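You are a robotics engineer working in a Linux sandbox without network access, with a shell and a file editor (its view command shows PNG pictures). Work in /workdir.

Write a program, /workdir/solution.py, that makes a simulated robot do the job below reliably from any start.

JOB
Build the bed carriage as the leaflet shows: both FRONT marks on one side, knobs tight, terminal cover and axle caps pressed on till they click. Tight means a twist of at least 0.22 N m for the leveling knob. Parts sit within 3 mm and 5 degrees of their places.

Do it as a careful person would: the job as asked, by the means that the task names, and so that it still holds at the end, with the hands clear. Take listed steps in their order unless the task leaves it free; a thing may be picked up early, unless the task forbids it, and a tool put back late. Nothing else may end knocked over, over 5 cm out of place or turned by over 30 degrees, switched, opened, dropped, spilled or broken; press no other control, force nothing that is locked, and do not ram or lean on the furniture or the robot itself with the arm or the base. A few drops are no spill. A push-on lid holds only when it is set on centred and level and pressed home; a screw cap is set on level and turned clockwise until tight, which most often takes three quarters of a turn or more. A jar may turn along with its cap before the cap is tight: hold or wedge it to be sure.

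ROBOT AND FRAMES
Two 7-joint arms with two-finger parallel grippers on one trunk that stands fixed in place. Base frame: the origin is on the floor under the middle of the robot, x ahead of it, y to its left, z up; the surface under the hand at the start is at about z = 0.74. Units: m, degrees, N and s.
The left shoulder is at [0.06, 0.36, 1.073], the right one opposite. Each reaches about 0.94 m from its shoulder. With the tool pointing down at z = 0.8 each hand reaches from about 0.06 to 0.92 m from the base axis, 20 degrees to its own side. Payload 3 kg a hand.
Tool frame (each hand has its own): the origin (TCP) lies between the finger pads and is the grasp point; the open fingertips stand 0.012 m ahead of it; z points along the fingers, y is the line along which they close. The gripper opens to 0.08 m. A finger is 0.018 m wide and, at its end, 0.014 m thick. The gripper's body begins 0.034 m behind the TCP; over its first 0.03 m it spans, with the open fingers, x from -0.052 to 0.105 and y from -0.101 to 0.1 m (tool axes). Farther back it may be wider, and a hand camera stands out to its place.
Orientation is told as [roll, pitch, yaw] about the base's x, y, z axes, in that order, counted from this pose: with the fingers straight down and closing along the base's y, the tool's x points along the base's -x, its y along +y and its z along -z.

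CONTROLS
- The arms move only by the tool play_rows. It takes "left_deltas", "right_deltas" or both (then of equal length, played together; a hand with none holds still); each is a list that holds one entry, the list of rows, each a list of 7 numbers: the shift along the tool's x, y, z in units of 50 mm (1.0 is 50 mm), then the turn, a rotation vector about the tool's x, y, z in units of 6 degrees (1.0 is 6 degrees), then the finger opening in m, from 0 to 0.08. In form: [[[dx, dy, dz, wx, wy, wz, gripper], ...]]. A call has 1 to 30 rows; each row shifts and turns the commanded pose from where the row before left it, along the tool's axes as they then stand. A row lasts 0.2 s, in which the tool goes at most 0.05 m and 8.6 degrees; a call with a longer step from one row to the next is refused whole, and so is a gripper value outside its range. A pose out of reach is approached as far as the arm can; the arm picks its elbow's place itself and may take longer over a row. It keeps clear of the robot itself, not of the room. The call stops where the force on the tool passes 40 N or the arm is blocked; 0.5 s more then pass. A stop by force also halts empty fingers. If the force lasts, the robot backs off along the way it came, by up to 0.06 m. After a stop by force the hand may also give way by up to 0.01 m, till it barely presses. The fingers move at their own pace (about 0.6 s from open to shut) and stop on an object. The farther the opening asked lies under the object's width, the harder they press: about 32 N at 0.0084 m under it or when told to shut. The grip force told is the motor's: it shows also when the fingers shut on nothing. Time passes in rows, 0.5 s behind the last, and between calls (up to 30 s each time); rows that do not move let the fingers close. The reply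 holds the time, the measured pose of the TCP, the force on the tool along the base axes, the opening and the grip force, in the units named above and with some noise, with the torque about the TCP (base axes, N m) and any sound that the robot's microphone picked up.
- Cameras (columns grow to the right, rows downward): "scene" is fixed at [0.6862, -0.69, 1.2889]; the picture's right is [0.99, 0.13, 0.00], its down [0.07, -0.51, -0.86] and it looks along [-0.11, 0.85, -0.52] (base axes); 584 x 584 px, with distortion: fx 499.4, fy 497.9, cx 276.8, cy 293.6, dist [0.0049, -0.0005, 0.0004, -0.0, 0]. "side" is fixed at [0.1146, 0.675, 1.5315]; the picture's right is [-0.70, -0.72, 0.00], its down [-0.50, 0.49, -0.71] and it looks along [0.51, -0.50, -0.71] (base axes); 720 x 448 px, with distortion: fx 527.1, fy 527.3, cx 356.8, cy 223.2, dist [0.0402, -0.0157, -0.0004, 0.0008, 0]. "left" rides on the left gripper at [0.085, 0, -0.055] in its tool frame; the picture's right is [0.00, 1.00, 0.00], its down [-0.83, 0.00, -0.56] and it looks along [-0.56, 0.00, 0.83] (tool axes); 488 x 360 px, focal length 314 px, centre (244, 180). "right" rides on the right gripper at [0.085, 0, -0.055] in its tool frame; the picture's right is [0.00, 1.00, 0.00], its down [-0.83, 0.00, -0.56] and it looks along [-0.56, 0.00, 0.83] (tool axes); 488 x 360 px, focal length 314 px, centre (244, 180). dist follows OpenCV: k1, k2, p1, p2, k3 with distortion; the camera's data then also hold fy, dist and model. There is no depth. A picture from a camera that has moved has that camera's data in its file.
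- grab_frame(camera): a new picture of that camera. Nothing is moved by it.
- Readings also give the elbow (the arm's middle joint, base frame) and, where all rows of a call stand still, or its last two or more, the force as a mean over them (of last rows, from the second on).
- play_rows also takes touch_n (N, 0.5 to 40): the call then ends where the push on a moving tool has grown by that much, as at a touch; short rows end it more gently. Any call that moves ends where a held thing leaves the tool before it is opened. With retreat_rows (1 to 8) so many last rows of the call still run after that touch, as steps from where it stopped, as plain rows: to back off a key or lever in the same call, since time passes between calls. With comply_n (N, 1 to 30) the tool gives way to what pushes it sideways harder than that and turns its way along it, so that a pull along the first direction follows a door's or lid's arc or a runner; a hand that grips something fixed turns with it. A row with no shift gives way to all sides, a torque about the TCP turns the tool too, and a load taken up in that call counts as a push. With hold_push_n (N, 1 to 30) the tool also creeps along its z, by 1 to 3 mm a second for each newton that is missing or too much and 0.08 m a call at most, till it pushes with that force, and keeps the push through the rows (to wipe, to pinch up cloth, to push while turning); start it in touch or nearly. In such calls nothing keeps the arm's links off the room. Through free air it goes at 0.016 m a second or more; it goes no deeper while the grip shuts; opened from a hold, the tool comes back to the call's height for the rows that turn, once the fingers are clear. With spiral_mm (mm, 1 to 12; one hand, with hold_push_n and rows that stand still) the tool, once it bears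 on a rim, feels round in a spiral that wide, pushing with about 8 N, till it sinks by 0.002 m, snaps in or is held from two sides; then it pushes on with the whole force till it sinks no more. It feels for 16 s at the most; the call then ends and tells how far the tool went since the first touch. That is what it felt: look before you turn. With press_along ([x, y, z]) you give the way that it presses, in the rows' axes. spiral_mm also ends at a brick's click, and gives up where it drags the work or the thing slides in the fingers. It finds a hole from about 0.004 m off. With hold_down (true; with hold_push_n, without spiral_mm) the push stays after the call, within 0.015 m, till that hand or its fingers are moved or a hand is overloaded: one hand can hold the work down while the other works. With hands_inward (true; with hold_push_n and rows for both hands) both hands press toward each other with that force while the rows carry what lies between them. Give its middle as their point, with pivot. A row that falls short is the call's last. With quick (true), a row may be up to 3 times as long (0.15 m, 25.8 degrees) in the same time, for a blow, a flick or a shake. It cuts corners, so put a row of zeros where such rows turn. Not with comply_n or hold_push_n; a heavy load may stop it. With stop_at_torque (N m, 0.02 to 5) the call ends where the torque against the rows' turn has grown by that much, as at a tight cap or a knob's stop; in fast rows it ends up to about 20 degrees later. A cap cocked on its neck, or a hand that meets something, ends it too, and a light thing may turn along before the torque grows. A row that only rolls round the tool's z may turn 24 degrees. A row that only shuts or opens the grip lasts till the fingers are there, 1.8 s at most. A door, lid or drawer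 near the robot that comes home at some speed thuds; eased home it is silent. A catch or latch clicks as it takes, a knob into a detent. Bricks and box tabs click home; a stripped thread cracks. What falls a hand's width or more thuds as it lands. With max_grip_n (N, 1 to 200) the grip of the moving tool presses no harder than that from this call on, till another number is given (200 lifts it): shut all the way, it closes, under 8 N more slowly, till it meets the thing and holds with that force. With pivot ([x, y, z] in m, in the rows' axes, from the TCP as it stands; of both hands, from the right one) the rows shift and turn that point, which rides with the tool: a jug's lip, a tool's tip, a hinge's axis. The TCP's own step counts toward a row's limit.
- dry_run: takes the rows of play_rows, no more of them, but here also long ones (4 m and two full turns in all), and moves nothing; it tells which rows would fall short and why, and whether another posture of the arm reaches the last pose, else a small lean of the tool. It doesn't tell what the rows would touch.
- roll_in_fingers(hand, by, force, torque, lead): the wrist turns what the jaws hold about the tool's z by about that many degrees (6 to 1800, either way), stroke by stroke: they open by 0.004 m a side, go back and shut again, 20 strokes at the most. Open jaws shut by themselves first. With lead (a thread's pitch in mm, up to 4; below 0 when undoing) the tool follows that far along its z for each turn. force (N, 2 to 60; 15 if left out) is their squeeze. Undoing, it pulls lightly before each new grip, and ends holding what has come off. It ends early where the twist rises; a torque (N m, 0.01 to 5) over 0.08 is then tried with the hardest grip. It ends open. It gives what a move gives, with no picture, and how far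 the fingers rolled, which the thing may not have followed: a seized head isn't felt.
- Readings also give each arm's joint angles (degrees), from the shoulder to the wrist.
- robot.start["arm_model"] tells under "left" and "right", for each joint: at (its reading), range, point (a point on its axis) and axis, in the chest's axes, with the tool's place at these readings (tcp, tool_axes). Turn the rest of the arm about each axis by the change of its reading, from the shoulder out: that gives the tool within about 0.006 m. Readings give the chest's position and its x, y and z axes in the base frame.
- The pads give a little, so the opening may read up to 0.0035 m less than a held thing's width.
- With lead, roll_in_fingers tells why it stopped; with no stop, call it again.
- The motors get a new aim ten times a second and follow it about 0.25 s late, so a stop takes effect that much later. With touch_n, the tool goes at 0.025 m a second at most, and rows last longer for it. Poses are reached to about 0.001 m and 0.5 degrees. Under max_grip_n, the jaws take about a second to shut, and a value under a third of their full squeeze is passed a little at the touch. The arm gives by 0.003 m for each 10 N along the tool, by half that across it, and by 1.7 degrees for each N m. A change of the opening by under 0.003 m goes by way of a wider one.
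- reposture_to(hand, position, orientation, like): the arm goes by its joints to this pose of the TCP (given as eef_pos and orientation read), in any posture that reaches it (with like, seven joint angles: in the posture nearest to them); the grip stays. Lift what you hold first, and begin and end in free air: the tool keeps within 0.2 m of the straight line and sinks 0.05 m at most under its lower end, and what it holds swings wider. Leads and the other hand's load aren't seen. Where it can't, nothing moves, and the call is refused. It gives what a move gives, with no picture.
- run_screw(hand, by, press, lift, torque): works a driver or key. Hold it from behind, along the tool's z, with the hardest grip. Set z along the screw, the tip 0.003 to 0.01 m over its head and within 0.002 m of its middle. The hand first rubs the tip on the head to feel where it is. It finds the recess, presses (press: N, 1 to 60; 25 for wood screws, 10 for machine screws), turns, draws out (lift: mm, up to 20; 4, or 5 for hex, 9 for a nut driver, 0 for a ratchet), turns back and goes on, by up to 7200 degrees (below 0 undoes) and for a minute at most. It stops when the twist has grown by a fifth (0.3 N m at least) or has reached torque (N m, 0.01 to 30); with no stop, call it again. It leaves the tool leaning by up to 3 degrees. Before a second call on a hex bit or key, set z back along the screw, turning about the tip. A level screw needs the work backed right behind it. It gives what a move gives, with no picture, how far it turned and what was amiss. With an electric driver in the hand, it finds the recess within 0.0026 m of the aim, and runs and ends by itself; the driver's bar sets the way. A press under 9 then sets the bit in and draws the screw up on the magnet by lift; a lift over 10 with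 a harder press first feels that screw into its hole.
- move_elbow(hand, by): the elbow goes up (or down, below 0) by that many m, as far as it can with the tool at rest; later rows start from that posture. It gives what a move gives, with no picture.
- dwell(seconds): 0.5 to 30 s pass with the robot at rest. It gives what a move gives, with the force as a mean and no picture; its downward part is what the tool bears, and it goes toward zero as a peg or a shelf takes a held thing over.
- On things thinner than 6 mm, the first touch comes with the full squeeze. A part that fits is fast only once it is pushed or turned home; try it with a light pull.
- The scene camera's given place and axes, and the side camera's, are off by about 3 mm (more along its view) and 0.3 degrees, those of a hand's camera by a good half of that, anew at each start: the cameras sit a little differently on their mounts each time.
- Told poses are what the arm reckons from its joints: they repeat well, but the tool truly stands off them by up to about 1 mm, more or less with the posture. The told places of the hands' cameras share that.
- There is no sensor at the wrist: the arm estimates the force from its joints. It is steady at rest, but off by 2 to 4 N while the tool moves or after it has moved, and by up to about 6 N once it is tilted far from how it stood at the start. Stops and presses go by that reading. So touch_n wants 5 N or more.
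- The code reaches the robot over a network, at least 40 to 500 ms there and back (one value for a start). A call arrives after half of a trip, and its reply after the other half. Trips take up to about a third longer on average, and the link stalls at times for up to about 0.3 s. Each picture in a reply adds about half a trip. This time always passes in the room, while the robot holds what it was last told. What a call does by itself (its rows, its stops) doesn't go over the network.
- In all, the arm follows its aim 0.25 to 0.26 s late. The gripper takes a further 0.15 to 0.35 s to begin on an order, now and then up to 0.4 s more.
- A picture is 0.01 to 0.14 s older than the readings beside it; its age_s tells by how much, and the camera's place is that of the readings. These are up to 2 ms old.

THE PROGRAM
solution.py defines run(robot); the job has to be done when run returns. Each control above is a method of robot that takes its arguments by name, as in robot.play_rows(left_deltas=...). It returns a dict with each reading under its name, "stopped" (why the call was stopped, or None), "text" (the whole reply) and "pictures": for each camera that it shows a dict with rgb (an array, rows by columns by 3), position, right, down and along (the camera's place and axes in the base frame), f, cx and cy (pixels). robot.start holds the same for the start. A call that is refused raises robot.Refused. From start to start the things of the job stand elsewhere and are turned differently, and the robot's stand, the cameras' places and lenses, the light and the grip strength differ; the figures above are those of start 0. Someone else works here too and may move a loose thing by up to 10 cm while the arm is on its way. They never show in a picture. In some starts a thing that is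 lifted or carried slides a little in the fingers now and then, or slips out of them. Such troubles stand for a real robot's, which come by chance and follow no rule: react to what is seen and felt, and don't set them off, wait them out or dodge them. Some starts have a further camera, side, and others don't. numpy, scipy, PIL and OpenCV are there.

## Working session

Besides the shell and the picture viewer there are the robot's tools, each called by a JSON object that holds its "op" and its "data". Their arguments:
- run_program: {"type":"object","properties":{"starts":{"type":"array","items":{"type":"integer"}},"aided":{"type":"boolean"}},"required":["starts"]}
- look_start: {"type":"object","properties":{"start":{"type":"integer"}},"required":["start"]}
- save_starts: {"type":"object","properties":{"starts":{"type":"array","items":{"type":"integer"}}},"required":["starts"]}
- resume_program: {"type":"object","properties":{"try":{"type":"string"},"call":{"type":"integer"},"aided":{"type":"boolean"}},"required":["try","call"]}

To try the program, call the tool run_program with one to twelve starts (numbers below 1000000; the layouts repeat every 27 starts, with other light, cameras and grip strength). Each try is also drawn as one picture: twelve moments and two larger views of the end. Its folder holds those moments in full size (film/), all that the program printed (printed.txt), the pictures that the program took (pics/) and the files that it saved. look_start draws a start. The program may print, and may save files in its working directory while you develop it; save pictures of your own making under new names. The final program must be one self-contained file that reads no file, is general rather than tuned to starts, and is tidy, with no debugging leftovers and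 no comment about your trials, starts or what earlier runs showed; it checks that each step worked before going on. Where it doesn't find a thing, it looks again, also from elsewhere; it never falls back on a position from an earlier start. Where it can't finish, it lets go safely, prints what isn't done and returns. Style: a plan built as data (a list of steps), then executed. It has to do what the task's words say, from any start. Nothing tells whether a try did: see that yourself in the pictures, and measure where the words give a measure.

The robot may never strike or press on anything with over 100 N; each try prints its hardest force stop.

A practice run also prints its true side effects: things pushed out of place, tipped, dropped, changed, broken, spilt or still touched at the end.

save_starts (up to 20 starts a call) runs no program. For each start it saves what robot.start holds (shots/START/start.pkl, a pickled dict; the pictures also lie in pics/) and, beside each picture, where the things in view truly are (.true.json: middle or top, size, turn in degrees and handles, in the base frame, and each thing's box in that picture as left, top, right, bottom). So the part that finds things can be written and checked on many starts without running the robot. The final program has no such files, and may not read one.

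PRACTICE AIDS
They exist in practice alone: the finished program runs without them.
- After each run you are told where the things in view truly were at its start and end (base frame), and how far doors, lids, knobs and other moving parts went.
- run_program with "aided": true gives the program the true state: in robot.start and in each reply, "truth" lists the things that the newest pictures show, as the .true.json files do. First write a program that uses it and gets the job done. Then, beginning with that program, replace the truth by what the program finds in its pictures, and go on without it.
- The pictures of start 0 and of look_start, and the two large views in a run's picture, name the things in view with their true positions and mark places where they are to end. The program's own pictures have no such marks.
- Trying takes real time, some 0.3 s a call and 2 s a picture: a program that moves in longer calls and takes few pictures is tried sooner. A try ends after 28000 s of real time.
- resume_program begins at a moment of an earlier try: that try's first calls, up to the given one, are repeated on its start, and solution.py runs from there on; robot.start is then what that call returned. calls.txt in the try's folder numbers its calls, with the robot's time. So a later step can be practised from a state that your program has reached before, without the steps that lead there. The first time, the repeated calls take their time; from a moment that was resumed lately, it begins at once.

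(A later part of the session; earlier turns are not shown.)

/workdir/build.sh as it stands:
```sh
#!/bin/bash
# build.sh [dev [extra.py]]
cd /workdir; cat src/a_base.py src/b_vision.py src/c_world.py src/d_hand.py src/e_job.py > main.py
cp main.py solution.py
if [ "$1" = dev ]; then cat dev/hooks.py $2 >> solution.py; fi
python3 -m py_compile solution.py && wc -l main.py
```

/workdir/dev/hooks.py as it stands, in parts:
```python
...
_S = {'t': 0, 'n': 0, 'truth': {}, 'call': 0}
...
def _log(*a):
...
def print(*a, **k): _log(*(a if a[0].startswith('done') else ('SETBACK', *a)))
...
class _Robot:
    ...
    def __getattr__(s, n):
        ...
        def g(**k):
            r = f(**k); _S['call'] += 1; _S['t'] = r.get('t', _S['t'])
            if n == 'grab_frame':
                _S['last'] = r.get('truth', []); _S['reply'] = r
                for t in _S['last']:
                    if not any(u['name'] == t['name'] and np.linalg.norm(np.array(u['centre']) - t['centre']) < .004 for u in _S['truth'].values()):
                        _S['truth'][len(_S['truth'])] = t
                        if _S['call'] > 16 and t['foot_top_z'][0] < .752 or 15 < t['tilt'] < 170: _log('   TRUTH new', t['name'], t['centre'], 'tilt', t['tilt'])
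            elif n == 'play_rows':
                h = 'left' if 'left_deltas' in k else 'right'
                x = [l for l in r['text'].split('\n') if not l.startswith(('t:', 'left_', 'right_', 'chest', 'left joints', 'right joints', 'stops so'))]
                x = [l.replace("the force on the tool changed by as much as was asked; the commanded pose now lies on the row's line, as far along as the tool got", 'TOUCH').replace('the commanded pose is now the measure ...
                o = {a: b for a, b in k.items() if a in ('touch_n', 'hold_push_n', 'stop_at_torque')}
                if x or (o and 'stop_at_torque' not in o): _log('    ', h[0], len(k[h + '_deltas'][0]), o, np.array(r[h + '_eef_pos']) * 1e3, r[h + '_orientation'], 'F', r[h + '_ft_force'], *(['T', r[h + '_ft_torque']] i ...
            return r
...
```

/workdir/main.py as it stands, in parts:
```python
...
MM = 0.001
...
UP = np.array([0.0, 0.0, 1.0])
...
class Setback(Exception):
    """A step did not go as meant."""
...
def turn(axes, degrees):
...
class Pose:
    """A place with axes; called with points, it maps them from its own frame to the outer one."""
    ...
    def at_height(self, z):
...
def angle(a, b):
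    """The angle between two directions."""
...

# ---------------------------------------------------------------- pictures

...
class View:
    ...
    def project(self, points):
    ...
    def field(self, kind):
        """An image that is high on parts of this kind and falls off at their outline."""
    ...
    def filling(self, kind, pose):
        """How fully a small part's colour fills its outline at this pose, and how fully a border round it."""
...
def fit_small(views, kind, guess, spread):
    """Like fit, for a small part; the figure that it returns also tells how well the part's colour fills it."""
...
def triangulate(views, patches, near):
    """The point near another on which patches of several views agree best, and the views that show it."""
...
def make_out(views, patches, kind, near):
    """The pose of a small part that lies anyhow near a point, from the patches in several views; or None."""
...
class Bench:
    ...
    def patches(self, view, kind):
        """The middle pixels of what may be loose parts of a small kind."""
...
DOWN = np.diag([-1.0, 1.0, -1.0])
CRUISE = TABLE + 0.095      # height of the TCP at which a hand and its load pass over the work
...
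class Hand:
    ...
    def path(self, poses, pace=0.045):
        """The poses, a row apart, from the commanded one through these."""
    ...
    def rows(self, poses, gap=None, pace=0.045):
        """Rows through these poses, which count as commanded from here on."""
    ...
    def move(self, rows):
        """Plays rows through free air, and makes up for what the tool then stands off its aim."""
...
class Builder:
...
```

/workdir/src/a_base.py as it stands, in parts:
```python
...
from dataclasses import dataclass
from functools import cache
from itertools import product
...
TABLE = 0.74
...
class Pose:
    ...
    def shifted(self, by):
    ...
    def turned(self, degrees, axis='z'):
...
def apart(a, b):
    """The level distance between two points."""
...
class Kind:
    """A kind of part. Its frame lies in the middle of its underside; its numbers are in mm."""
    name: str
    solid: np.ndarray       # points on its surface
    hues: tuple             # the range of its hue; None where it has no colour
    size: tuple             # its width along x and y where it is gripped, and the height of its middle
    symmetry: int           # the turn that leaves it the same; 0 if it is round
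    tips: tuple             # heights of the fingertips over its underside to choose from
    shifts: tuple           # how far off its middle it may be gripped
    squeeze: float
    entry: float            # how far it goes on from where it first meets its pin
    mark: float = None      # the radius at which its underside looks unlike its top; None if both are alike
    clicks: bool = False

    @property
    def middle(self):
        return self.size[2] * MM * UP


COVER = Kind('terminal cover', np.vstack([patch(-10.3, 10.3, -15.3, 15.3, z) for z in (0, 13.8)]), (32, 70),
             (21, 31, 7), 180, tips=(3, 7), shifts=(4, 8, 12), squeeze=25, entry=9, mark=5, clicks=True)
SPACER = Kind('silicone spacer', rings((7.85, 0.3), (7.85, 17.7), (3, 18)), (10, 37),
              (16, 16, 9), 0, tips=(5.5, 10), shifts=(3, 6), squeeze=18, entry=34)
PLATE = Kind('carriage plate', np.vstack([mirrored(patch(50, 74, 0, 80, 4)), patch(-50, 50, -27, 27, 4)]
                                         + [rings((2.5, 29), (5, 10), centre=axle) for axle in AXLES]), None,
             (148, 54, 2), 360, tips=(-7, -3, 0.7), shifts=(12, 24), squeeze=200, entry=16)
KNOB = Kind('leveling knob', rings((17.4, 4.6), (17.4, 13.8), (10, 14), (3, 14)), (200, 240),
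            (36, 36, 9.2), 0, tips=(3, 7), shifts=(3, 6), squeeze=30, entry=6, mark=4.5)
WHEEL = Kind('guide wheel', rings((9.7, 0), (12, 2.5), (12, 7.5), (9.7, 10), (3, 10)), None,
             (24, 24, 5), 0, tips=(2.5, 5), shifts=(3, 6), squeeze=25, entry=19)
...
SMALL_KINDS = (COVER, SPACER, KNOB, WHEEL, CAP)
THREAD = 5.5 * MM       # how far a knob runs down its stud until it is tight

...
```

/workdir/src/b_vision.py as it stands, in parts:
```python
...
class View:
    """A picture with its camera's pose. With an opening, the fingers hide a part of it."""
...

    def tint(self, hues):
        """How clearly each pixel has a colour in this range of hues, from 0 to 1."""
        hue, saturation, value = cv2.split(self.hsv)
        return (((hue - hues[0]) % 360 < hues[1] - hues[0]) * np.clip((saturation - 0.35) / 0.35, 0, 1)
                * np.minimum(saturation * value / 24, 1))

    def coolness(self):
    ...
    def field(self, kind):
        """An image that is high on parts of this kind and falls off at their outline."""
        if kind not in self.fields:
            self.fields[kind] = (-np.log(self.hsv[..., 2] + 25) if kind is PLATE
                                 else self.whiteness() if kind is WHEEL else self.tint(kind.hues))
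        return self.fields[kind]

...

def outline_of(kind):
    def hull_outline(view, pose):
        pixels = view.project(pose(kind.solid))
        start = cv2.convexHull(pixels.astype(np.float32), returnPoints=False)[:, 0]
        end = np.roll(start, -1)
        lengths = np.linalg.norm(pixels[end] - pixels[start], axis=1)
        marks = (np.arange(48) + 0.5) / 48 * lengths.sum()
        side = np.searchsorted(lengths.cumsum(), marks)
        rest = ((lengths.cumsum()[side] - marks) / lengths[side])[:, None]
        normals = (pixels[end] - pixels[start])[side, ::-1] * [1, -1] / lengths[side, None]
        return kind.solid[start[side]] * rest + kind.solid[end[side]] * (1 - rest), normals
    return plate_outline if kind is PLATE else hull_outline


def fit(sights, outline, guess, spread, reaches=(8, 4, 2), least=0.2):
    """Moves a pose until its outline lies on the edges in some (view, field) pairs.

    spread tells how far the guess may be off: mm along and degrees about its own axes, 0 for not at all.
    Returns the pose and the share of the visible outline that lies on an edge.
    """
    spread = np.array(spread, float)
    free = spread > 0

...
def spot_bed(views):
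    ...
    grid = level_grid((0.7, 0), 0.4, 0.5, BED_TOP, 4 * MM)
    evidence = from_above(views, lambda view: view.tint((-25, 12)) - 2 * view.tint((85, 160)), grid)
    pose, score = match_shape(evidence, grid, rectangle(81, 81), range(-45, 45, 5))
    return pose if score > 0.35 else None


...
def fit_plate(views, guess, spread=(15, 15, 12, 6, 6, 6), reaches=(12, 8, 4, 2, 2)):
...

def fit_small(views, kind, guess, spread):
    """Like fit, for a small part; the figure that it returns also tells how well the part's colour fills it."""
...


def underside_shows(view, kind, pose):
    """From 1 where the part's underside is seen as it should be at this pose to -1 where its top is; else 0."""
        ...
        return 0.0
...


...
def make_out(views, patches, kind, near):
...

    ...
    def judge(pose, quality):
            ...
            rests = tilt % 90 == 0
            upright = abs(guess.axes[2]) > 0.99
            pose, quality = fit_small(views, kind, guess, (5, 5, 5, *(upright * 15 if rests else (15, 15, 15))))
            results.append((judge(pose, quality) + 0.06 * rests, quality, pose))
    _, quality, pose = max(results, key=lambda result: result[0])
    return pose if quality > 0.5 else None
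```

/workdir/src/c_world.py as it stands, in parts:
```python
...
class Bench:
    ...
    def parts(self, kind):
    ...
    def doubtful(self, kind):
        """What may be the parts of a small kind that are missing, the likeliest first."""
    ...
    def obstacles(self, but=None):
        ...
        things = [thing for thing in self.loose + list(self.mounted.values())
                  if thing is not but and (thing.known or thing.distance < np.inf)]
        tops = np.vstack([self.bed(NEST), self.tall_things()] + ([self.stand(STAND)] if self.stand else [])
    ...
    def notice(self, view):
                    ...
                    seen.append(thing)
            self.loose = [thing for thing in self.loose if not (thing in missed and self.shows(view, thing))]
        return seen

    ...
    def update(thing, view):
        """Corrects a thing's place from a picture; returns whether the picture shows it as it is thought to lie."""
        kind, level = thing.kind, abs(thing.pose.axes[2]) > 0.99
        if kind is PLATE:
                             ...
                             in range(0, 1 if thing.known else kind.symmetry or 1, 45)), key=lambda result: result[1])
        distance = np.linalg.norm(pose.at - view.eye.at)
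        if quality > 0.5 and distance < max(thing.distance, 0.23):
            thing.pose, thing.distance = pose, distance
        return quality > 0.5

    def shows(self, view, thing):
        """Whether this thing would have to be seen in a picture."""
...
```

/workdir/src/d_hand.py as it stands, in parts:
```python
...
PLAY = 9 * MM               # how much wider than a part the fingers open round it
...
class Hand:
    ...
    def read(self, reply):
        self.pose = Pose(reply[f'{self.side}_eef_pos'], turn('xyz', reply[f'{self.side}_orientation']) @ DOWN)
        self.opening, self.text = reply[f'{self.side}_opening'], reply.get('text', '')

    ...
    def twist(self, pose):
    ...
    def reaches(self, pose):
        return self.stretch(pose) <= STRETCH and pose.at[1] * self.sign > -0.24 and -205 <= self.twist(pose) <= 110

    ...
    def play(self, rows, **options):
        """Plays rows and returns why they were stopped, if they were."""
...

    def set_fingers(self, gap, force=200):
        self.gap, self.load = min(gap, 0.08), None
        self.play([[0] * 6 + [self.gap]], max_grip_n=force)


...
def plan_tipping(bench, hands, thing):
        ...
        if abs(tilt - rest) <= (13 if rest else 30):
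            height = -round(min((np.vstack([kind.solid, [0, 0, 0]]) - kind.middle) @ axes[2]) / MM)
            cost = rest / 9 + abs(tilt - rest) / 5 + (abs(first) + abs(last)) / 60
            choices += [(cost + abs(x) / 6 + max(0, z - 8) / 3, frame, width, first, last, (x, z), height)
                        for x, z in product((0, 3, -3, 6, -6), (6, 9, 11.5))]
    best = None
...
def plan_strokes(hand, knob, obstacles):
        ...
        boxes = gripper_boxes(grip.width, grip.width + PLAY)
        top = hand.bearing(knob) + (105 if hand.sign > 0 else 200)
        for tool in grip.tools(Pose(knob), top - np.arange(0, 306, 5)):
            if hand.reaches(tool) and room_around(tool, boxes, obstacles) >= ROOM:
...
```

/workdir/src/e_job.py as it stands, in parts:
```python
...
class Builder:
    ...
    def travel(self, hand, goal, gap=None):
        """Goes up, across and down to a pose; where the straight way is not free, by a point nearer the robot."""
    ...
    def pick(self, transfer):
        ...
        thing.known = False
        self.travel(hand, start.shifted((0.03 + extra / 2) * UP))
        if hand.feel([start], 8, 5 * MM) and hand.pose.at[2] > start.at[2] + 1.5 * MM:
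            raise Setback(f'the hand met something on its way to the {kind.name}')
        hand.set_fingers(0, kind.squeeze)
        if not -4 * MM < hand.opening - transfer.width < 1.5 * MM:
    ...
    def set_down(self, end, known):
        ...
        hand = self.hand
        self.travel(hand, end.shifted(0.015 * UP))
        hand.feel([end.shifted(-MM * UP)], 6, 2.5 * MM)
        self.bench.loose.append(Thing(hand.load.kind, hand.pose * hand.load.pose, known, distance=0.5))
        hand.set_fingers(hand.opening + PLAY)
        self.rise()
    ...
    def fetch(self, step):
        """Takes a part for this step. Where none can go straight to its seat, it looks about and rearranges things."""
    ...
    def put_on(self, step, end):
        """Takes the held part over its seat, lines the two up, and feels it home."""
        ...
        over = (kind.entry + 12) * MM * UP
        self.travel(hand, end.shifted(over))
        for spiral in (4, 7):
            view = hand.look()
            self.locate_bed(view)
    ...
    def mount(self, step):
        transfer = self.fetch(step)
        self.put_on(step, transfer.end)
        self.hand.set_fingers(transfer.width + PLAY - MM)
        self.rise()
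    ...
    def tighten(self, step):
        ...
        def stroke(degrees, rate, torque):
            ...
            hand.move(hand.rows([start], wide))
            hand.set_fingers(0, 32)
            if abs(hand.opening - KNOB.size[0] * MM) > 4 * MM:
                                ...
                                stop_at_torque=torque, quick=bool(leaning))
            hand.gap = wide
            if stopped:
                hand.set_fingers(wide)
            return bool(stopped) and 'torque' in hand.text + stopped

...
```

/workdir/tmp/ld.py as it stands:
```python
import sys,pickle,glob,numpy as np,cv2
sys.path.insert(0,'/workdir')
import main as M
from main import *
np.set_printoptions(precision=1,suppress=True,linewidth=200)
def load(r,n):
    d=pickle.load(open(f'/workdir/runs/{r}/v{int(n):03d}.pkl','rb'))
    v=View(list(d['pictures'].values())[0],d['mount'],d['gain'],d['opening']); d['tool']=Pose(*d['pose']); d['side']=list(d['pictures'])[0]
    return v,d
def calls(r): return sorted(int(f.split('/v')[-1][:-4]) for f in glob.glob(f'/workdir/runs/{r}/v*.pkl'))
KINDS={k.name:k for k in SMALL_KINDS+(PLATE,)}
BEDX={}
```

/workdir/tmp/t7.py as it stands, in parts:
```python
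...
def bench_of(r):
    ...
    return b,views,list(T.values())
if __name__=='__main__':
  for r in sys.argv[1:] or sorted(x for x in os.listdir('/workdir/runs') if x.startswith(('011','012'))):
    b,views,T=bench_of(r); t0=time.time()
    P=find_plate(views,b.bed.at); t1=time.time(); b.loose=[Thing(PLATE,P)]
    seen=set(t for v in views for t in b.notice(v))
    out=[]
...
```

View /workdir/tmp/a.png

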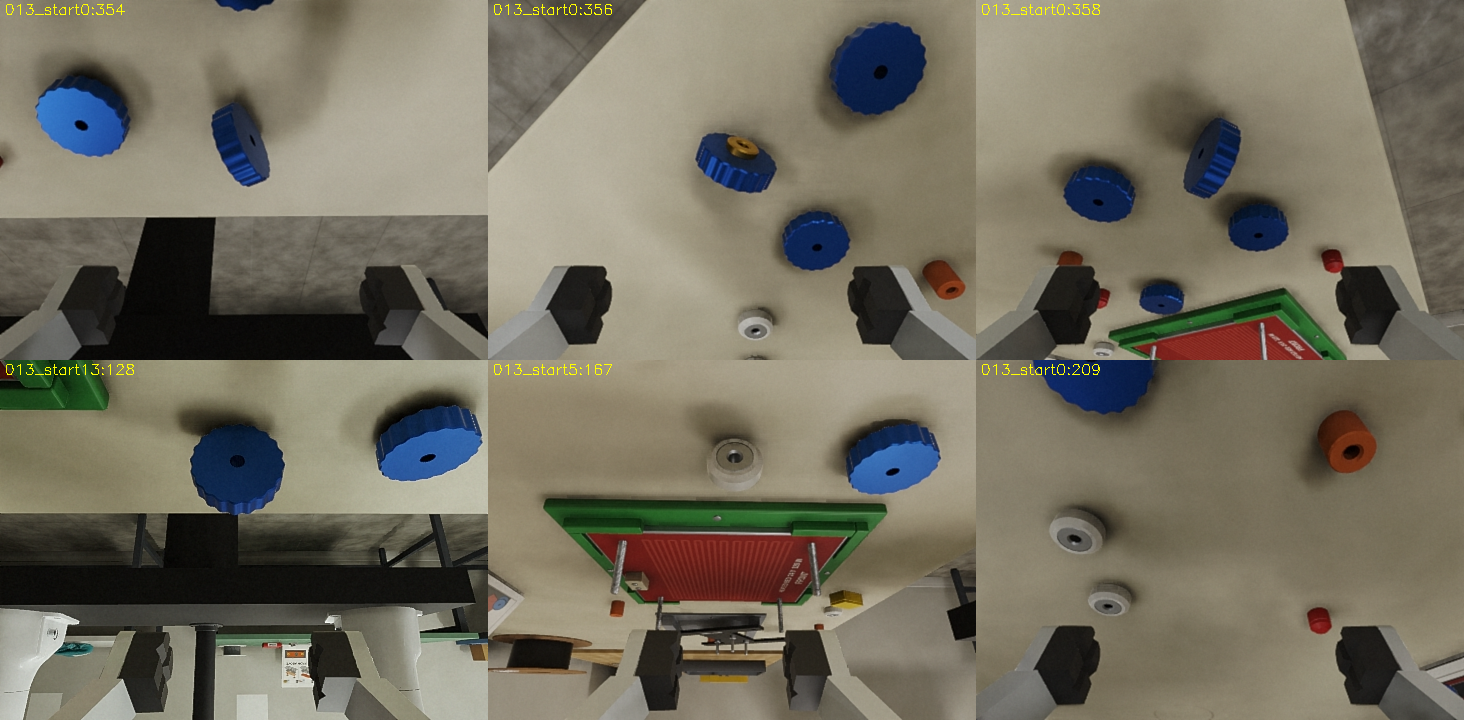

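```bash
cd /workdir/tmp && cat > t8.py <<'EOF'
# replay of inspections
from t7 import *
def cases(run):
    for r in sorted(x for x in os.listdir('/workdir/runs') if x.startswith(run)):
        b=None; C=calls(r)
        for l in open(f'/workdir/runs/{r}/log.txt'):
            m=re.match(r'\[\d+ c(\d+)\]\s+INSPECTED (\w+ \w+) \[([^]]*)\]',l)
            if m:
                if b is None: b,_,_=bench_of(r)
                n=int(m[1]); i=C.index(n); yield r,n,b,KINDS[m[2]],np.array(m[3].split(),float)*MM,[load(r,c) for c in C[i-2:i+1]],(C[i+1] if i+1<len(C) else None)
if __name__=='__main__':
  for r,n,b,kind,near,vs,nxt in cases('013'):
    if (r,n) not in (('013_start0',358),('013_start0',209),('013_start7',198),('013_start13',125),('013_start5',164)): continue
    views=[v for v,d in vs]; P=[b.patches(v,kind) for v in views]
    T=min((t for v,d in vs for t in d['truth'] if t['name']==kind.name),key=lambda t:np.linalg.norm(t['centre']-near))
    mid,vv=triangulate(views,P,near); print(r,n,kind.name,T['centre'],T['tilt'],mid*1e3,len(vv),[np.array(p).tolist() and np.round(p).tolist() for p in P],[v.project(np.array(T['centre'])).round() for v in views])
    p=make_out(views,P,kind,near)
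    if p:
        print('  tilt',angle(p.axes[:,2],UP),[np.array(v.filling(kind,p))*100 for v in views],fit_small(views,kind,p,(1,1,1,0,0,0))[1])
        v,d=load(r,nxt); print('  next',np.array(v.filling(kind,p))*100,fit_small([v],kind,p,(7,7,7,0,0,0))[1],[np.round(x) for x in b.patches(v,kind)],v.project(p(kind.middle)))
EOF
python3 t8.py
```

```text
013_start0 209 guide wheel [0.679, -0.169, 0.745] 0 [ 659.1 -202.6  791. ] 2 [[[249.0, 152.0], [266.0, 282.0]], [[353.0, 214.0]], [[98.0, 175.0], [132.0, 241.0]]] [array([245., 155.]), array([244., 155.]), array([242., 153.])]
013_start0 358 leveling knob [0.532, -0.152, 0.758] 90 [ 530.1 -149.8  758. ] 2 [[[83.0, 116.0], [234.0, 151.0]], [[391.0, 68.0], [245.0, 167.0]], [[243.0, 162.0], [124.0, 194.0], [282.0, 227.0], [186.0, 299.0]]] [array([239., 147.]), array([249., 158.]), array([237., 159.])]
013_start13 125 leveling knob [0.589, -0.085, 0.758] 90 [592.2 -85.1 759. ] 3 [[[415.0, 99.0], [241.0, 168.0]], [[85.0, 93.0], [246.0, 152.0]], [[234.0, 155.0], [356.0, 210.0], [217.0, 237.0], [303.0, 291.0]]] [array([243., 171.]), array([248., 145.]), array([226., 154.])]
  tilt 90.0 [array([96.6,  1.2], dtype=float32), array([91.1,  0.7], dtype=float32), array([90.2,  2.2], dtype=float32)] 0.8973226977719201
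  next [96.8  6.6] 0.9242694179217021 [] [238.5 108.1]
013_start5 164 guide wheel [0.651, -0.087, 0.752] 90 [649.6 -86.6 759. ] 3 [[[249.0, 171.0]], [[234.0, 161.0]], [[246.0, 162.0]]] [array([251., 160.]), array([236., 157.]), array([243., 152.])]
  tilt 90.0 [array([56.2,  0.4], dtype=float32), array([76.1,  0.1], dtype=float32), array([52.1,  0. ], dtype=float32)] 0.6207147207525041
  next [34.7  1.4] 0.46515672902266186 [array([250., 120.]), array([443., 223.])] [244.  107.9]
013_start7 198 guide wheel [0.466, -0.153, 0.745] 0 [ 466.8 -154.4  747. ] 3 [[[241.0, 160.0]], [[247.0, 157.0]], [[240.0, 153.0]]] [array([239., 159.]), array([250., 156.]), array([243., 150.])]
  tilt 16.122882404364514 [array([87.,  0.], dtype=float32), array([83.4,  0. ], dtype=float32), array([72.8,  7.5], dtype=float32)] 0.7268102533287473
  next [76.   4.2] 0.7953141629695892 [array([244., 155.]), array([244., 338.])] [241.7 157.9]
```

```bash
cd /workdir/tmp && cat > t9.py <<'EOF'
from t8 import *
for r,n,b,kind,near,vs,nxt in cases('013_start0'):
    if n!=358: continue
    for v,d in vs: print(d['side'],[ (t['centre'],t['tilt'],t['yaw']) for t in d['truth'] if t['name']==kind.name and t['tilt']>20], d['mount']*1e3)
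EOF
python3 t9.py; ls ../runs/013_start7 | grep -v pkl; sed -n '338,343p' ../runs/013_start7/calls.txt | cut -c1-200
```

```text
left [([0.532, -0.152, 0.758], 90, -151.0)] [ 0.7  0.2 -0.9]
left [([0.532, -0.152, 0.758], 90, -151.0)] [ 0.7  0.2 -0.9]
left [([0.532, -0.152, 0.758], 90, -151.0)] [ 0.7  0.2 -0.9]
calls.txt
film
film.png
log.txt
pics
printed.txt
solution.py
338 766.4 s grab_frame
339 771.7 s play_rows
340 771.9 s grab_frame
341 776.0 s play_rows
342 776.9 s play_rows
343 777.0 s grab_frame
```

```bash
cd /workdir/tmp && cat > t9.py <<'EOF'
from t8 import *
for r,n,b,kind,near,vs,nxt in cases('013_start0'):
    if n!=358: continue
    views=[v for v,d in vs]; P=[b.patches(v,kind) for v in views]
    mid,vv=triangulate(views,P,near); print([v.project(mid) for v in views],[views.index(v) for v in vv],[v.eye.at*1e3 for v in views],[d['tool'].at*1e3 for v,d in vs],[list(d['pictures'].values())[0].get('age_s') for v,d in vs])
    for k in (0,1,2):
        for yaw in range(0,360,30):
            ax=turn('ZY',[yaw,90]); p,q=fit_small([views[k]],kind,Pose(mid-ax@kind.middle,ax),(5,5,0,15,0,0))
            if q>.75: print(k,yaw,p(kind.middle)*1e3,p.axes[:,2]*100,round(q,2))
EOF
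python3 t9.py; grep -A12 "===== leveling" ../runs/013_start0/log.txt | cut -c1-250
```

```text
[array([234. , 150.8]), array([249.6, 151.9]), array([243.3, 161. ])] [0, 2] [array([ 619.3, -153.7,  868.7]), array([ 483.4, -114.1,  887.9]), array([ 481.9, -231.5,  867.8])] [array([ 525.9, -153.4,  828.4]), array([ 544.8, -166.5,  825.3]), array([ 530.5, -150.9,  827.8])] [0.101, 0.114, 0.104]
[882 c340] ===== leveling knob 180
[882 c340] knock plan took 0.3
[893 c345]      r 7 {'touch_n': 8} [ 521.4 -189.9  756.9] [0.3, -29.8, 15.0] F [2.1, 0.1, 1.4] o 0.045 
[895 c346]   picked leveling knob right lean -30>55 yaw 15>-60 cost 26.3 held [0.4 0.  8.9] [ 525.6 -189.   740. ] err [-1.4  2.   0. ] tilt 0 yaw -110.0 foot 0.74 o 0.0351 False
[902 c348]      r 7 {'touch_n': 6} [ 532.7 -159.4  763.4] [0.0, 55.3, -59.7] F [-1.8, 3.1, 2.2] o 0.0351 
[905 c350]   SET DOWN leveling knob [ 528.9 -152.9  758.7] tilt 85
[911 c352]    OFF AIM 2 right [-1.  -1.   0.4] 0.3 [ 450. -480. 1000.] [ 0. -0.  0.] 0.347
[917 c354]    TRUTH new leveling knob [0.532, -0.152, 0.758] tilt 90
[928 c358]   INSPECTED leveling knob [ 528.9 -152.9  758.7] -> nothing err [-4.2  1.   0.5] tilt 90 yaw -151.0 foot 0.732
[928 c358] knock plan took 0.3
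[937 c362]      l 6 {'touch_n': 8} [537.6 -79.7 756.5] [-0.1, -30.6, -45.2] F [0.0, -2.6, -0.1] o 0.045 
[939 c363]   picked leveling knob left lean -30>55 yaw -45>-120 cost 26.6 held [-0.1  0.   8.7] [540.8 -83.1 740. ] err [-1.2  0.9  0. ] tilt 0 yaw -101.0 foot 0.74 o 0.0351 False
[946 c365]      l 1 {} [574.1 -84.7 784.7] [0.9, 52.7, -119.3] F [-2.0, 0.7, -0.8] o 0.0351 ['row 1: the force on the tool passed its limit at 43 N (the readings are from after the stop); SYNC']
```

```bash
cd /workdir/tmp && cat > t9.py <<'EOF'
from t8 import *
for r,n,b,kind,near,vs,nxt in cases('013_start0'):
    if n!=358: continue
    views=[v for v,d in vs]; P=[b.patches(v,kind) for v in views]
    mid,vv=triangulate(views,P,near); ims=[]
    for k in (0,1,2):
        R=[]
        for yaw in range(0,360,30):
            ax=turn('ZY',[yaw,90]); p,q=fit_small([views[k]],kind,Pose(mid-ax@kind.middle,ax),(5,5,5,15,0,0)); R.append((q,yaw,p))
        q,yaw,p=max(R,key=lambda x:x[0]); print(k,yaw,p(kind.middle)*1e3,p.axes[:,2]*100,round(q,2),views[k].filling(kind,p))
        im=np.uint8(views[k].field(kind)*255); im=cv2.cvtColor(im,cv2.COLOR_GRAY2BGR)
        for x in views[k].project(p(kind.solid)): cv2.circle(im,tuple(np.int32(x)),1,(0,0,255),-1)
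        ims.append(np.vstack([im[80:230,170:320],np.uint8(np.clip(views[k].rgb[80:230,170:320,::-1],0,255))]))
    cv2.imwrite('a.png',cv2.resize(np.hstack(ims),None,fx=2,fy=2))
EOF
python3 t9.py
```

```text
0 270 [ 535.  -153.8  759.6] [ 48.6 -87.4   0. ] 0.56 (np.float32(0.55695426), np.float32(0.0))
1 120 [ 533.2 -153.1  758. ] [-51.3  85.8   0. ] 0.68 (np.float32(0.7098214), np.float32(0.004761905))
2 150 [ 532.9 -153.6  757.9] [-48.3  87.6   0. ] 0.57 (np.float32(0.5776356), np.float32(0.001369863))
```

View /workdir/tmp/a.png

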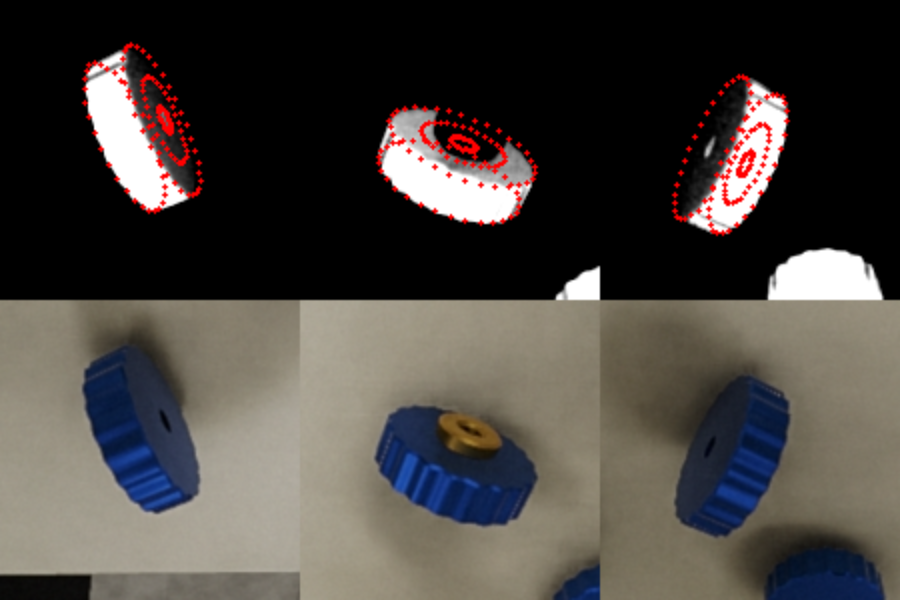

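```bash
cd /workdir && python3 - <<'EOF'
p='src/b_vision.py'; s=open(p).read()
s=s.replace('''    def tint(self, hues):
        """How clearly each pixel has a colour in this range of hues, from 0 to 1."""
        hue, saturation, value = cv2.split(self.hsv)
        return (((hue - hues[0]) % 360 < hues[1] - hues[0]) * np.clip((saturation - 0.35) / 0.35, 0, 1)
                * np.minimum(saturation * value / 24, 1))
''','''    def tint(self, first, last, pale=0.35):
        """How clearly each pixel has a hue between these two and is more than pale, from 0 to 1."""
        hue, saturation, value = cv2.split(self.hsv)
        return (((hue - first) % 360 < last - first) * np.clip(saturation / pale - 1, 0, 1)
                * np.minimum(saturation * value / 24, 1))
''')
s=s.replace("self.tint(kind.hues)","self.tint(*kind.colour)").replace("view.tint((-25, 12)) - 2 * view.tint((85, 160))","view.tint(-25, 12) - 2 * view.tint(85, 160)")
s=s.replace("1) < 3\n","1) < 6\n")
s=s.replace("judge(pose, quality) + 0.06 * rests","judge(pose, quality) + 0.1 * rests")
s=s.replace('''    return pose if quality > 0.5 else None''','''    over_table = pose(kind.hull)[:, 2].min() - TABLE
    return pose.shifted(-over_table * (abs(over_table) < 3 * MM) * UP) if quality > 0.48 else None''')
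open(p,'w').write(s)
p='src/a_base.py'; s=open(p).read()
s=s.replace("    hues: tuple             # the range of its hue; None where it has no colour","    colour: tuple           # the arguments of View.tint that single it out; None where it has no colour")
s=s.replace("(3, 14)), (200, 240),","(3, 14)), (200, 240, 0.2),")
s=s.replace('''        return self.size[2] * MM * UP
''','''        return self.size[2] * MM * UP

    @property
    def hull(self):
        """All that it may rest on: a knob stands on a hub that does not have its colour."""
        return np.vstack([self.solid, [0, 0, 0]])
''')
s=s.replace("THREAD = 5.5 * MM ","GENTLE = 6              # the squeeze with which small parts are carried\nTHREAD = 5.5 * MM ")
open(p,'w').write(s)
p='src/c_world.py'; s=open(p).read()
s=s.replace("if thing is not but and (thing.known or thing.distance < np.inf)]","if thing is not but and (thing.kind is not WHEEL or thing.distance < np.inf)]")
s=s.replace('''            self.loose = [thing for thing in self.loose if not (thing in missed and self.shows(view, thing))]
''','''            complete = not self.doubtful(kind)
            for thing in self.parts(kind):
                if thing in missed and self.shows(view, thing) or complete and thing.distance == np.inf:
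                    self.loose.remove(thing)
''')
s=s.replace("        return quality > 0.5\n","        return quality > (0.5 if thing.upright else 0.35)\n")
open(p,'w').write(s)
p='src/d_hand.py'; s=open(p).read()
s=s.replace("-205 <= self.twist(pose) <= 110","-205 <= self.twist(pose) <= 92").replace("(105 if hand.sign > 0 else 200)","(90 if hand.sign > 0 else 200)").replace("np.arange(0, 306, 5)","np.arange(0, 291, 5)")
s=s.replace("np.vstack([kind.solid, [0, 0, 0]]) - kind.middle","kind.hull - kind.middle")
s=s.replace('''            cost = rest / 9 + abs(tilt - rest) / 5 + (abs(first) + abs(last)) / 60
            choices += [(cost + abs(x) / 6 + max(0, z - 8) / 3, frame, width, first, last, (x, z), height)
                        for x, z in product((0, 3, -3, 6, -6), (6, 9, 11.5))]''','''            cost = rest / 9 + abs(tilt - rest) / 5 + (abs(first) + abs(last)) / 60 + 20 * (rest > thing.tilt - 20 > 0)
            choices += [(cost + abs(x) / 4 + z / 2, frame, width, first, last, (x, z), height)
                        for x, z in product((0, 3, -3, 6, -6), (4, 7, 9.5, 11.5))]''')
s=s.replace('''    def set_fingers(self, gap, force=200):
        self.gap, self.load = min(gap, 0.08), None
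        self.play([[0] * 6 + [self.gap]], max_grip_n=force)
''','''    def shut(self, force):
        self.gap = 0
        self.play([[0] * 7], max_grip_n=force)

    def let_go(self):
        self.gap, self.load = min(self.opening + PLAY, 0.08), None
        self.play([[0] * 6 + [self.gap]])
''')
s=s.replace("        self.opening, self.text = reply[f'{self.side}_opening'], reply.get('text', '')","        self.opening, self.joints = reply[f'{self.side}_opening'], reply[f'{self.side}_joint angles']\n        self.text = reply.get('text', '')")
open(p,'w').write(s)
p='src/c_world.py'; s=open(p).read()
s=s.replace('''    @property
    def upright(self):
        return angle(self.pose.axes[:, 2], UP) < (40 if self.kind is PLATE else 8)
''','''    @property
    def tilt(self):
        return angle(self.pose.axes[:, 2], UP)

    @property
    def upright(self):
        return self.tilt < (40 if self.kind is PLATE else 8)
''')
open(p,'w').write(s)
p='src/e_job.py'; s=open(p).read()
s=s.replace("self.travel(hand, start.shifted((0.03 + extra / 2) * UP))","self.travel(hand, start.shifted((0.04 + extra / 3) * UP))")
s=s.replace("hand.set_fingers(0, kind.squeeze)","hand.shut(kind.squeeze if kind is PLATE else GENTLE)")
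s=s.replace("self.travel(hand, end.shifted(0.015 * UP))","self.travel(hand, end.shifted(0.04 * UP))")
s=s.replace("hand.set_fingers(hand.opening + PLAY)","hand.let_go()").replace("self.hand.set_fingers(transfer.width + PLAY - MM)","self.hand.let_go()")
s=s.replace("hand.set_fingers(0, 32)","hand.shut(32)").replace('''            hand.gap = wide
            if stopped:
                hand.set_fingers(wide)
''','''            hand.gap = wide
            if stopped:
                hand.play([[0] * 6 + [wide]])
''')
s=s.replace('''        self.travel(hand, end.shifted(over))
''','''        self.travel(hand, end.shifted(over))
        hand.shut(kind.squeeze)
''')
s=s.replace('''        transfer = self.fetch(step)
        self.put_on(step, transfer.end)''','''        self.put_on(step, self.fetch(step).end)''')
open(p,'w').write(s)
p='dev/hooks.py'; s=open(p).read()
s=s.replace("                if x or (o and","""                q = r[h + '_joint angles']
                if max(abs(q[0]), abs(q[2])) > 75 and _S['t'] > _S.get('qt', 0) + 25: _S['qt'] = _S['t']; _log('   JOINTS', h, q, np.array(r[h + '_eef_pos']) * 1e3, r[h + '_orientation'], r[h + '_elbow'])
                if x or (o and""")
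open(p,'w').write(s)
EOF
./build.sh; python3 -c "
import pickle; print(pickle.load(open('shots/0/start.pkl','rb')).keys())"
cat > tmp/t10.py <<'EOF'
from t8 import *
bad=0;N=0;t0=time.time()
for r,n,b,kind,near,vs,nxt in cases(sys.argv[1]):
    views=[v for v,d in vs]; P=[b.patches(v,kind) for v in views]
    T=min((t for v,d in vs for t in d['truth'] if t['name']==kind.name),key=lambda t:np.linalg.norm(t['centre']-near))
    p=make_out(views,P,kind,near); N+=1
    if p is None:
        if apart(T['centre'],near)<.02: print(r,n,kind.name,'NONE',T['tilt'])
        continue
    tilt=angle(p.axes[:,2],UP); tt=T['tilt'] if kind.mark else min(T['tilt'],180-T['tilt'])
    e=(p([0,0,kind.solid[:,2].max()/2])-T['centre'])*1e3
    if abs(tilt-tt)>8 or np.linalg.norm(e)>2.6: print(r,n,kind.name,round(tilt),tt,e)
print(N,round(time.time()-t0))
EOF
cd tmp; (for s in 0 1 2; do python3 t10.py 013_start$s; done > o1.txt 2>&1 & for s in 5 7; do python3 t10.py 013_start$s; done > o2.txt 2>&1; wait; cat o1.txt o2.txt)
```

```text
1365 main.py
dict_keys(['stopped', 'text', 't', 'left_eef_pos', 'left_orientation', 'left_ft_force', 'left_ft_torque', 'left_opening', 'left_grasp_force', 'left_joint angles', 'left_elbow', 'right_eef_pos', 'right_orientation', 'right_ft_force', 'right_ft_torque', 'right_opening', 'right_grasp_force', 'right_joint angles', 'right_elbow', 'chest position', 'chest axes', 'pictures', 'arm_model'])
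013_start0 209 guide wheel NONE 0
013_start0 265 guide wheel 15 0 [-0.6  2.5  2.3]
24 7
21 8
18 6
16 6
19 7
```

```bash
cd /workdir && python3 - <<'EOF'
p='src/b_vision.py'; s=open(p).read()
old=s[s.index("def outline_of(kind):"):s.index("def fit(sights")]
new='''def hull_outline(solid, view, pose):
    pixels = view.project(pose(solid))
    start = cv2.convexHull(pixels.astype(np.float32), returnPoints=False)[:, 0]
    end = np.roll(start, -1)
    lengths = np.linalg.norm(pixels[end] - pixels[start], axis=1)
    marks = (np.arange(48) + 0.5) / 48 * lengths.sum()
    side = np.searchsorted(lengths.cumsum(), marks)
    rest = ((lengths.cumsum()[side] - marks) / lengths[side])[:, None]
    normals = (pixels[end] - pixels[start])[side, ::-1] * [1, -1] / lengths[side, None]
    return solid[start[side]] * rest + solid[end[side]] * (1 - rest), normals


'''
s=s.replace(old,new)
old=s[s.index("def fit_small("):s.index("def underside_shows")]
new='''def fit_small(views, kind, guess, across, up=0, tilt=0):
    """Like fit, for a small part; the figure that it returns also tells how well the part's colour fills it."""
    lie = Pose(-guess.axes @ kind.middle, guess.axes)
    yaw = 20 if kind.symmetry or abs(guess.axes[2, 2]) < 0.99 else 0
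    middle, share = fit([(view, view.field(kind)) for view in views], partial(hull_outline, lie(kind.solid)),
                        Pose(guess(kind.middle)), (across, across, up, tilt, tilt, yaw))
    return middle * lie, (share + np.mean([np.subtract(*view.filling(kind, middle * lie)) for view in views])) / 2


'''
s=s.replace(old,new)
s=s.replace('''            upright = abs(guess.axes[2]) > 0.99
            pose, quality = fit_small(views, kind, guess, (5, 5, 5, *(upright * 15 if rests else (15, 15, 15))))
            results.append((judge(pose, quality) + 0.1 * rests, quality, pose))''','''            pose, quality = fit_small(views, kind, guess, 5, 5, 0 if rests else 15)
            results.append((judge(pose, quality) + rests * (0.1 if kind.colour else 0.2), quality, pose))''')
open(p,'w').write(s)
p='src/a_base.py'; s=open(p).read()
s=s.replace("import cache","import cache, partial")
open(p,'w').write(s)
p='src/c_world.py'; s=open(p).read()
old=s[s.index("        kind, level = thing.kind"):s.index("        distance = np.linalg.norm(pose.at - view.eye.at)")]
new='''        if thing.kind is PLATE:
            thing.pose, share = fit_plate([view], thing.pose, (4, 4, 2, 1, 1, 2))
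            return share > 0.55
        yaws = range(0, 1 if thing.known else thing.kind.symmetry or 1, 45)
        pose, quality = max((fit_small([view], thing.kind, thing.pose.turned(yaw), 7) for yaw in yaws), key=itemgetter(1))
'''
s=s.replace(old,new)
open(p,'w').write(s)
EOF
./build.sh; cd tmp; (for s in 0 1 2; do python3 t10.py 013_start$s; done > o1.txt 2>&1 & (for s in 5 7; do python3 t10.py 013_start$s; done; sed -i 's/seen=set(t for v in views for t in b.notice(v))/seen=b.take_stock(views)/' t7.py; python3 t7.py | grep -v "FP guide wheel.*False") > o2.txt 2>&1; wait; cat o1.txt o2.txt)
```

```text
1363 main.py
013_start0 209 guide wheel NONE 0
24 7
21 9
18 6
16 6
19 7
011_start0
    1.1
    1.5
    MISS silicone spacer [0.646, 0.54, 0.749] 0
011_start1
    1.0
    1.5
011_start2
    1.1
    1.4
012_start4
    1.1
    1.5
012_start5
    1.0
    1.4
012_start6
    1.0
    1.4
012_start7
    1.1
    1.5
012_start8
    1.1
    1.6
    FP terminal cover [309.5 496.1 -13. ] False
    FP terminal cover [313.9 468.3 -13. ] False
012_start9
    1.1
    1.5
```

```bash
cd /workdir && cat > dev/drops.py <<'EOF'

# ---- dev: on near beds no tightening, but parts are let fall on the way
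_tr0, _ti0, _pk0 = Builder.travel, Builder.tighten, Builder.pick
_rng = np.random.default_rng()
def _easy(s): return s.bench is not None and s.bench.bed.at[0] < EASY
EASY = 0.69
def _pick(s, t):
    r = _pk0(s, t); _S['drop'] = r and _easy(s) and _rng.random() < (0.35 if t.thing.kind is not PLATE else 0.2) and _S.get('drops', 0) < 7; return r
def _travel(s, hand, goal, gap=None):
    if hand.load and _S.get('drop'):
        _S['drop'] = False; _S['drops'] = _S.get('drops', 0) + 1
        h = CRUISE + 0.02 * (hand.load.kind is PLATE)
        P = hand.path([hand.aim.at_height(h), goal.at_height(max(h, goal.at[2]))]); k = _rng.integers(2, max(3, len(P) - 1)); kind = hand.load.kind
        a = hand.rows(P[:k]); hand.load = None
        hand.move(a + hand.rows(P[k:k + 2], hand.opening + 0.012))
        raise Setback(f'LET FALL {kind.name} at {P[k - 1].at * 1e3}')
    return _tr0(s, hand, goal, gap)
Builder.pick, Builder.travel = _pick, _travel
Builder.tighten = lambda s, step: None if _easy(s) else _ti0(s, step)
EOF
cat > tmp/sum.sh <<'EOF'
#!/bin/bash
# sum.sh run : troubles only
for d in /workdir/runs/$1_start${3:-*}; do echo "== $d picks $(grep -c '  picked' $d/log.txt) done $(grep -c 'done:' $d/log.txt)"; grep -E "SETBACK|SKIPPED|left the tool|seated False|Traceback|Error|wall|force on|blocked|short by|INSPECTED|NOT PICKED|SET DOWN|JOINTS" $d/log.txt | sed -E 's/leveling |terminal |silicone |guide |axle |carriage //g; s/INSPECTED ([a-z]+) \[[^]]*\] -> /I \1 /; s/ yaw [-0-9.]+ foot/ foot/; s/ +/ /g' | cut -c1-${2:-170}; done
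EOF
./build.sh dev dev/drops.py
```

```text
1363 main.py
```

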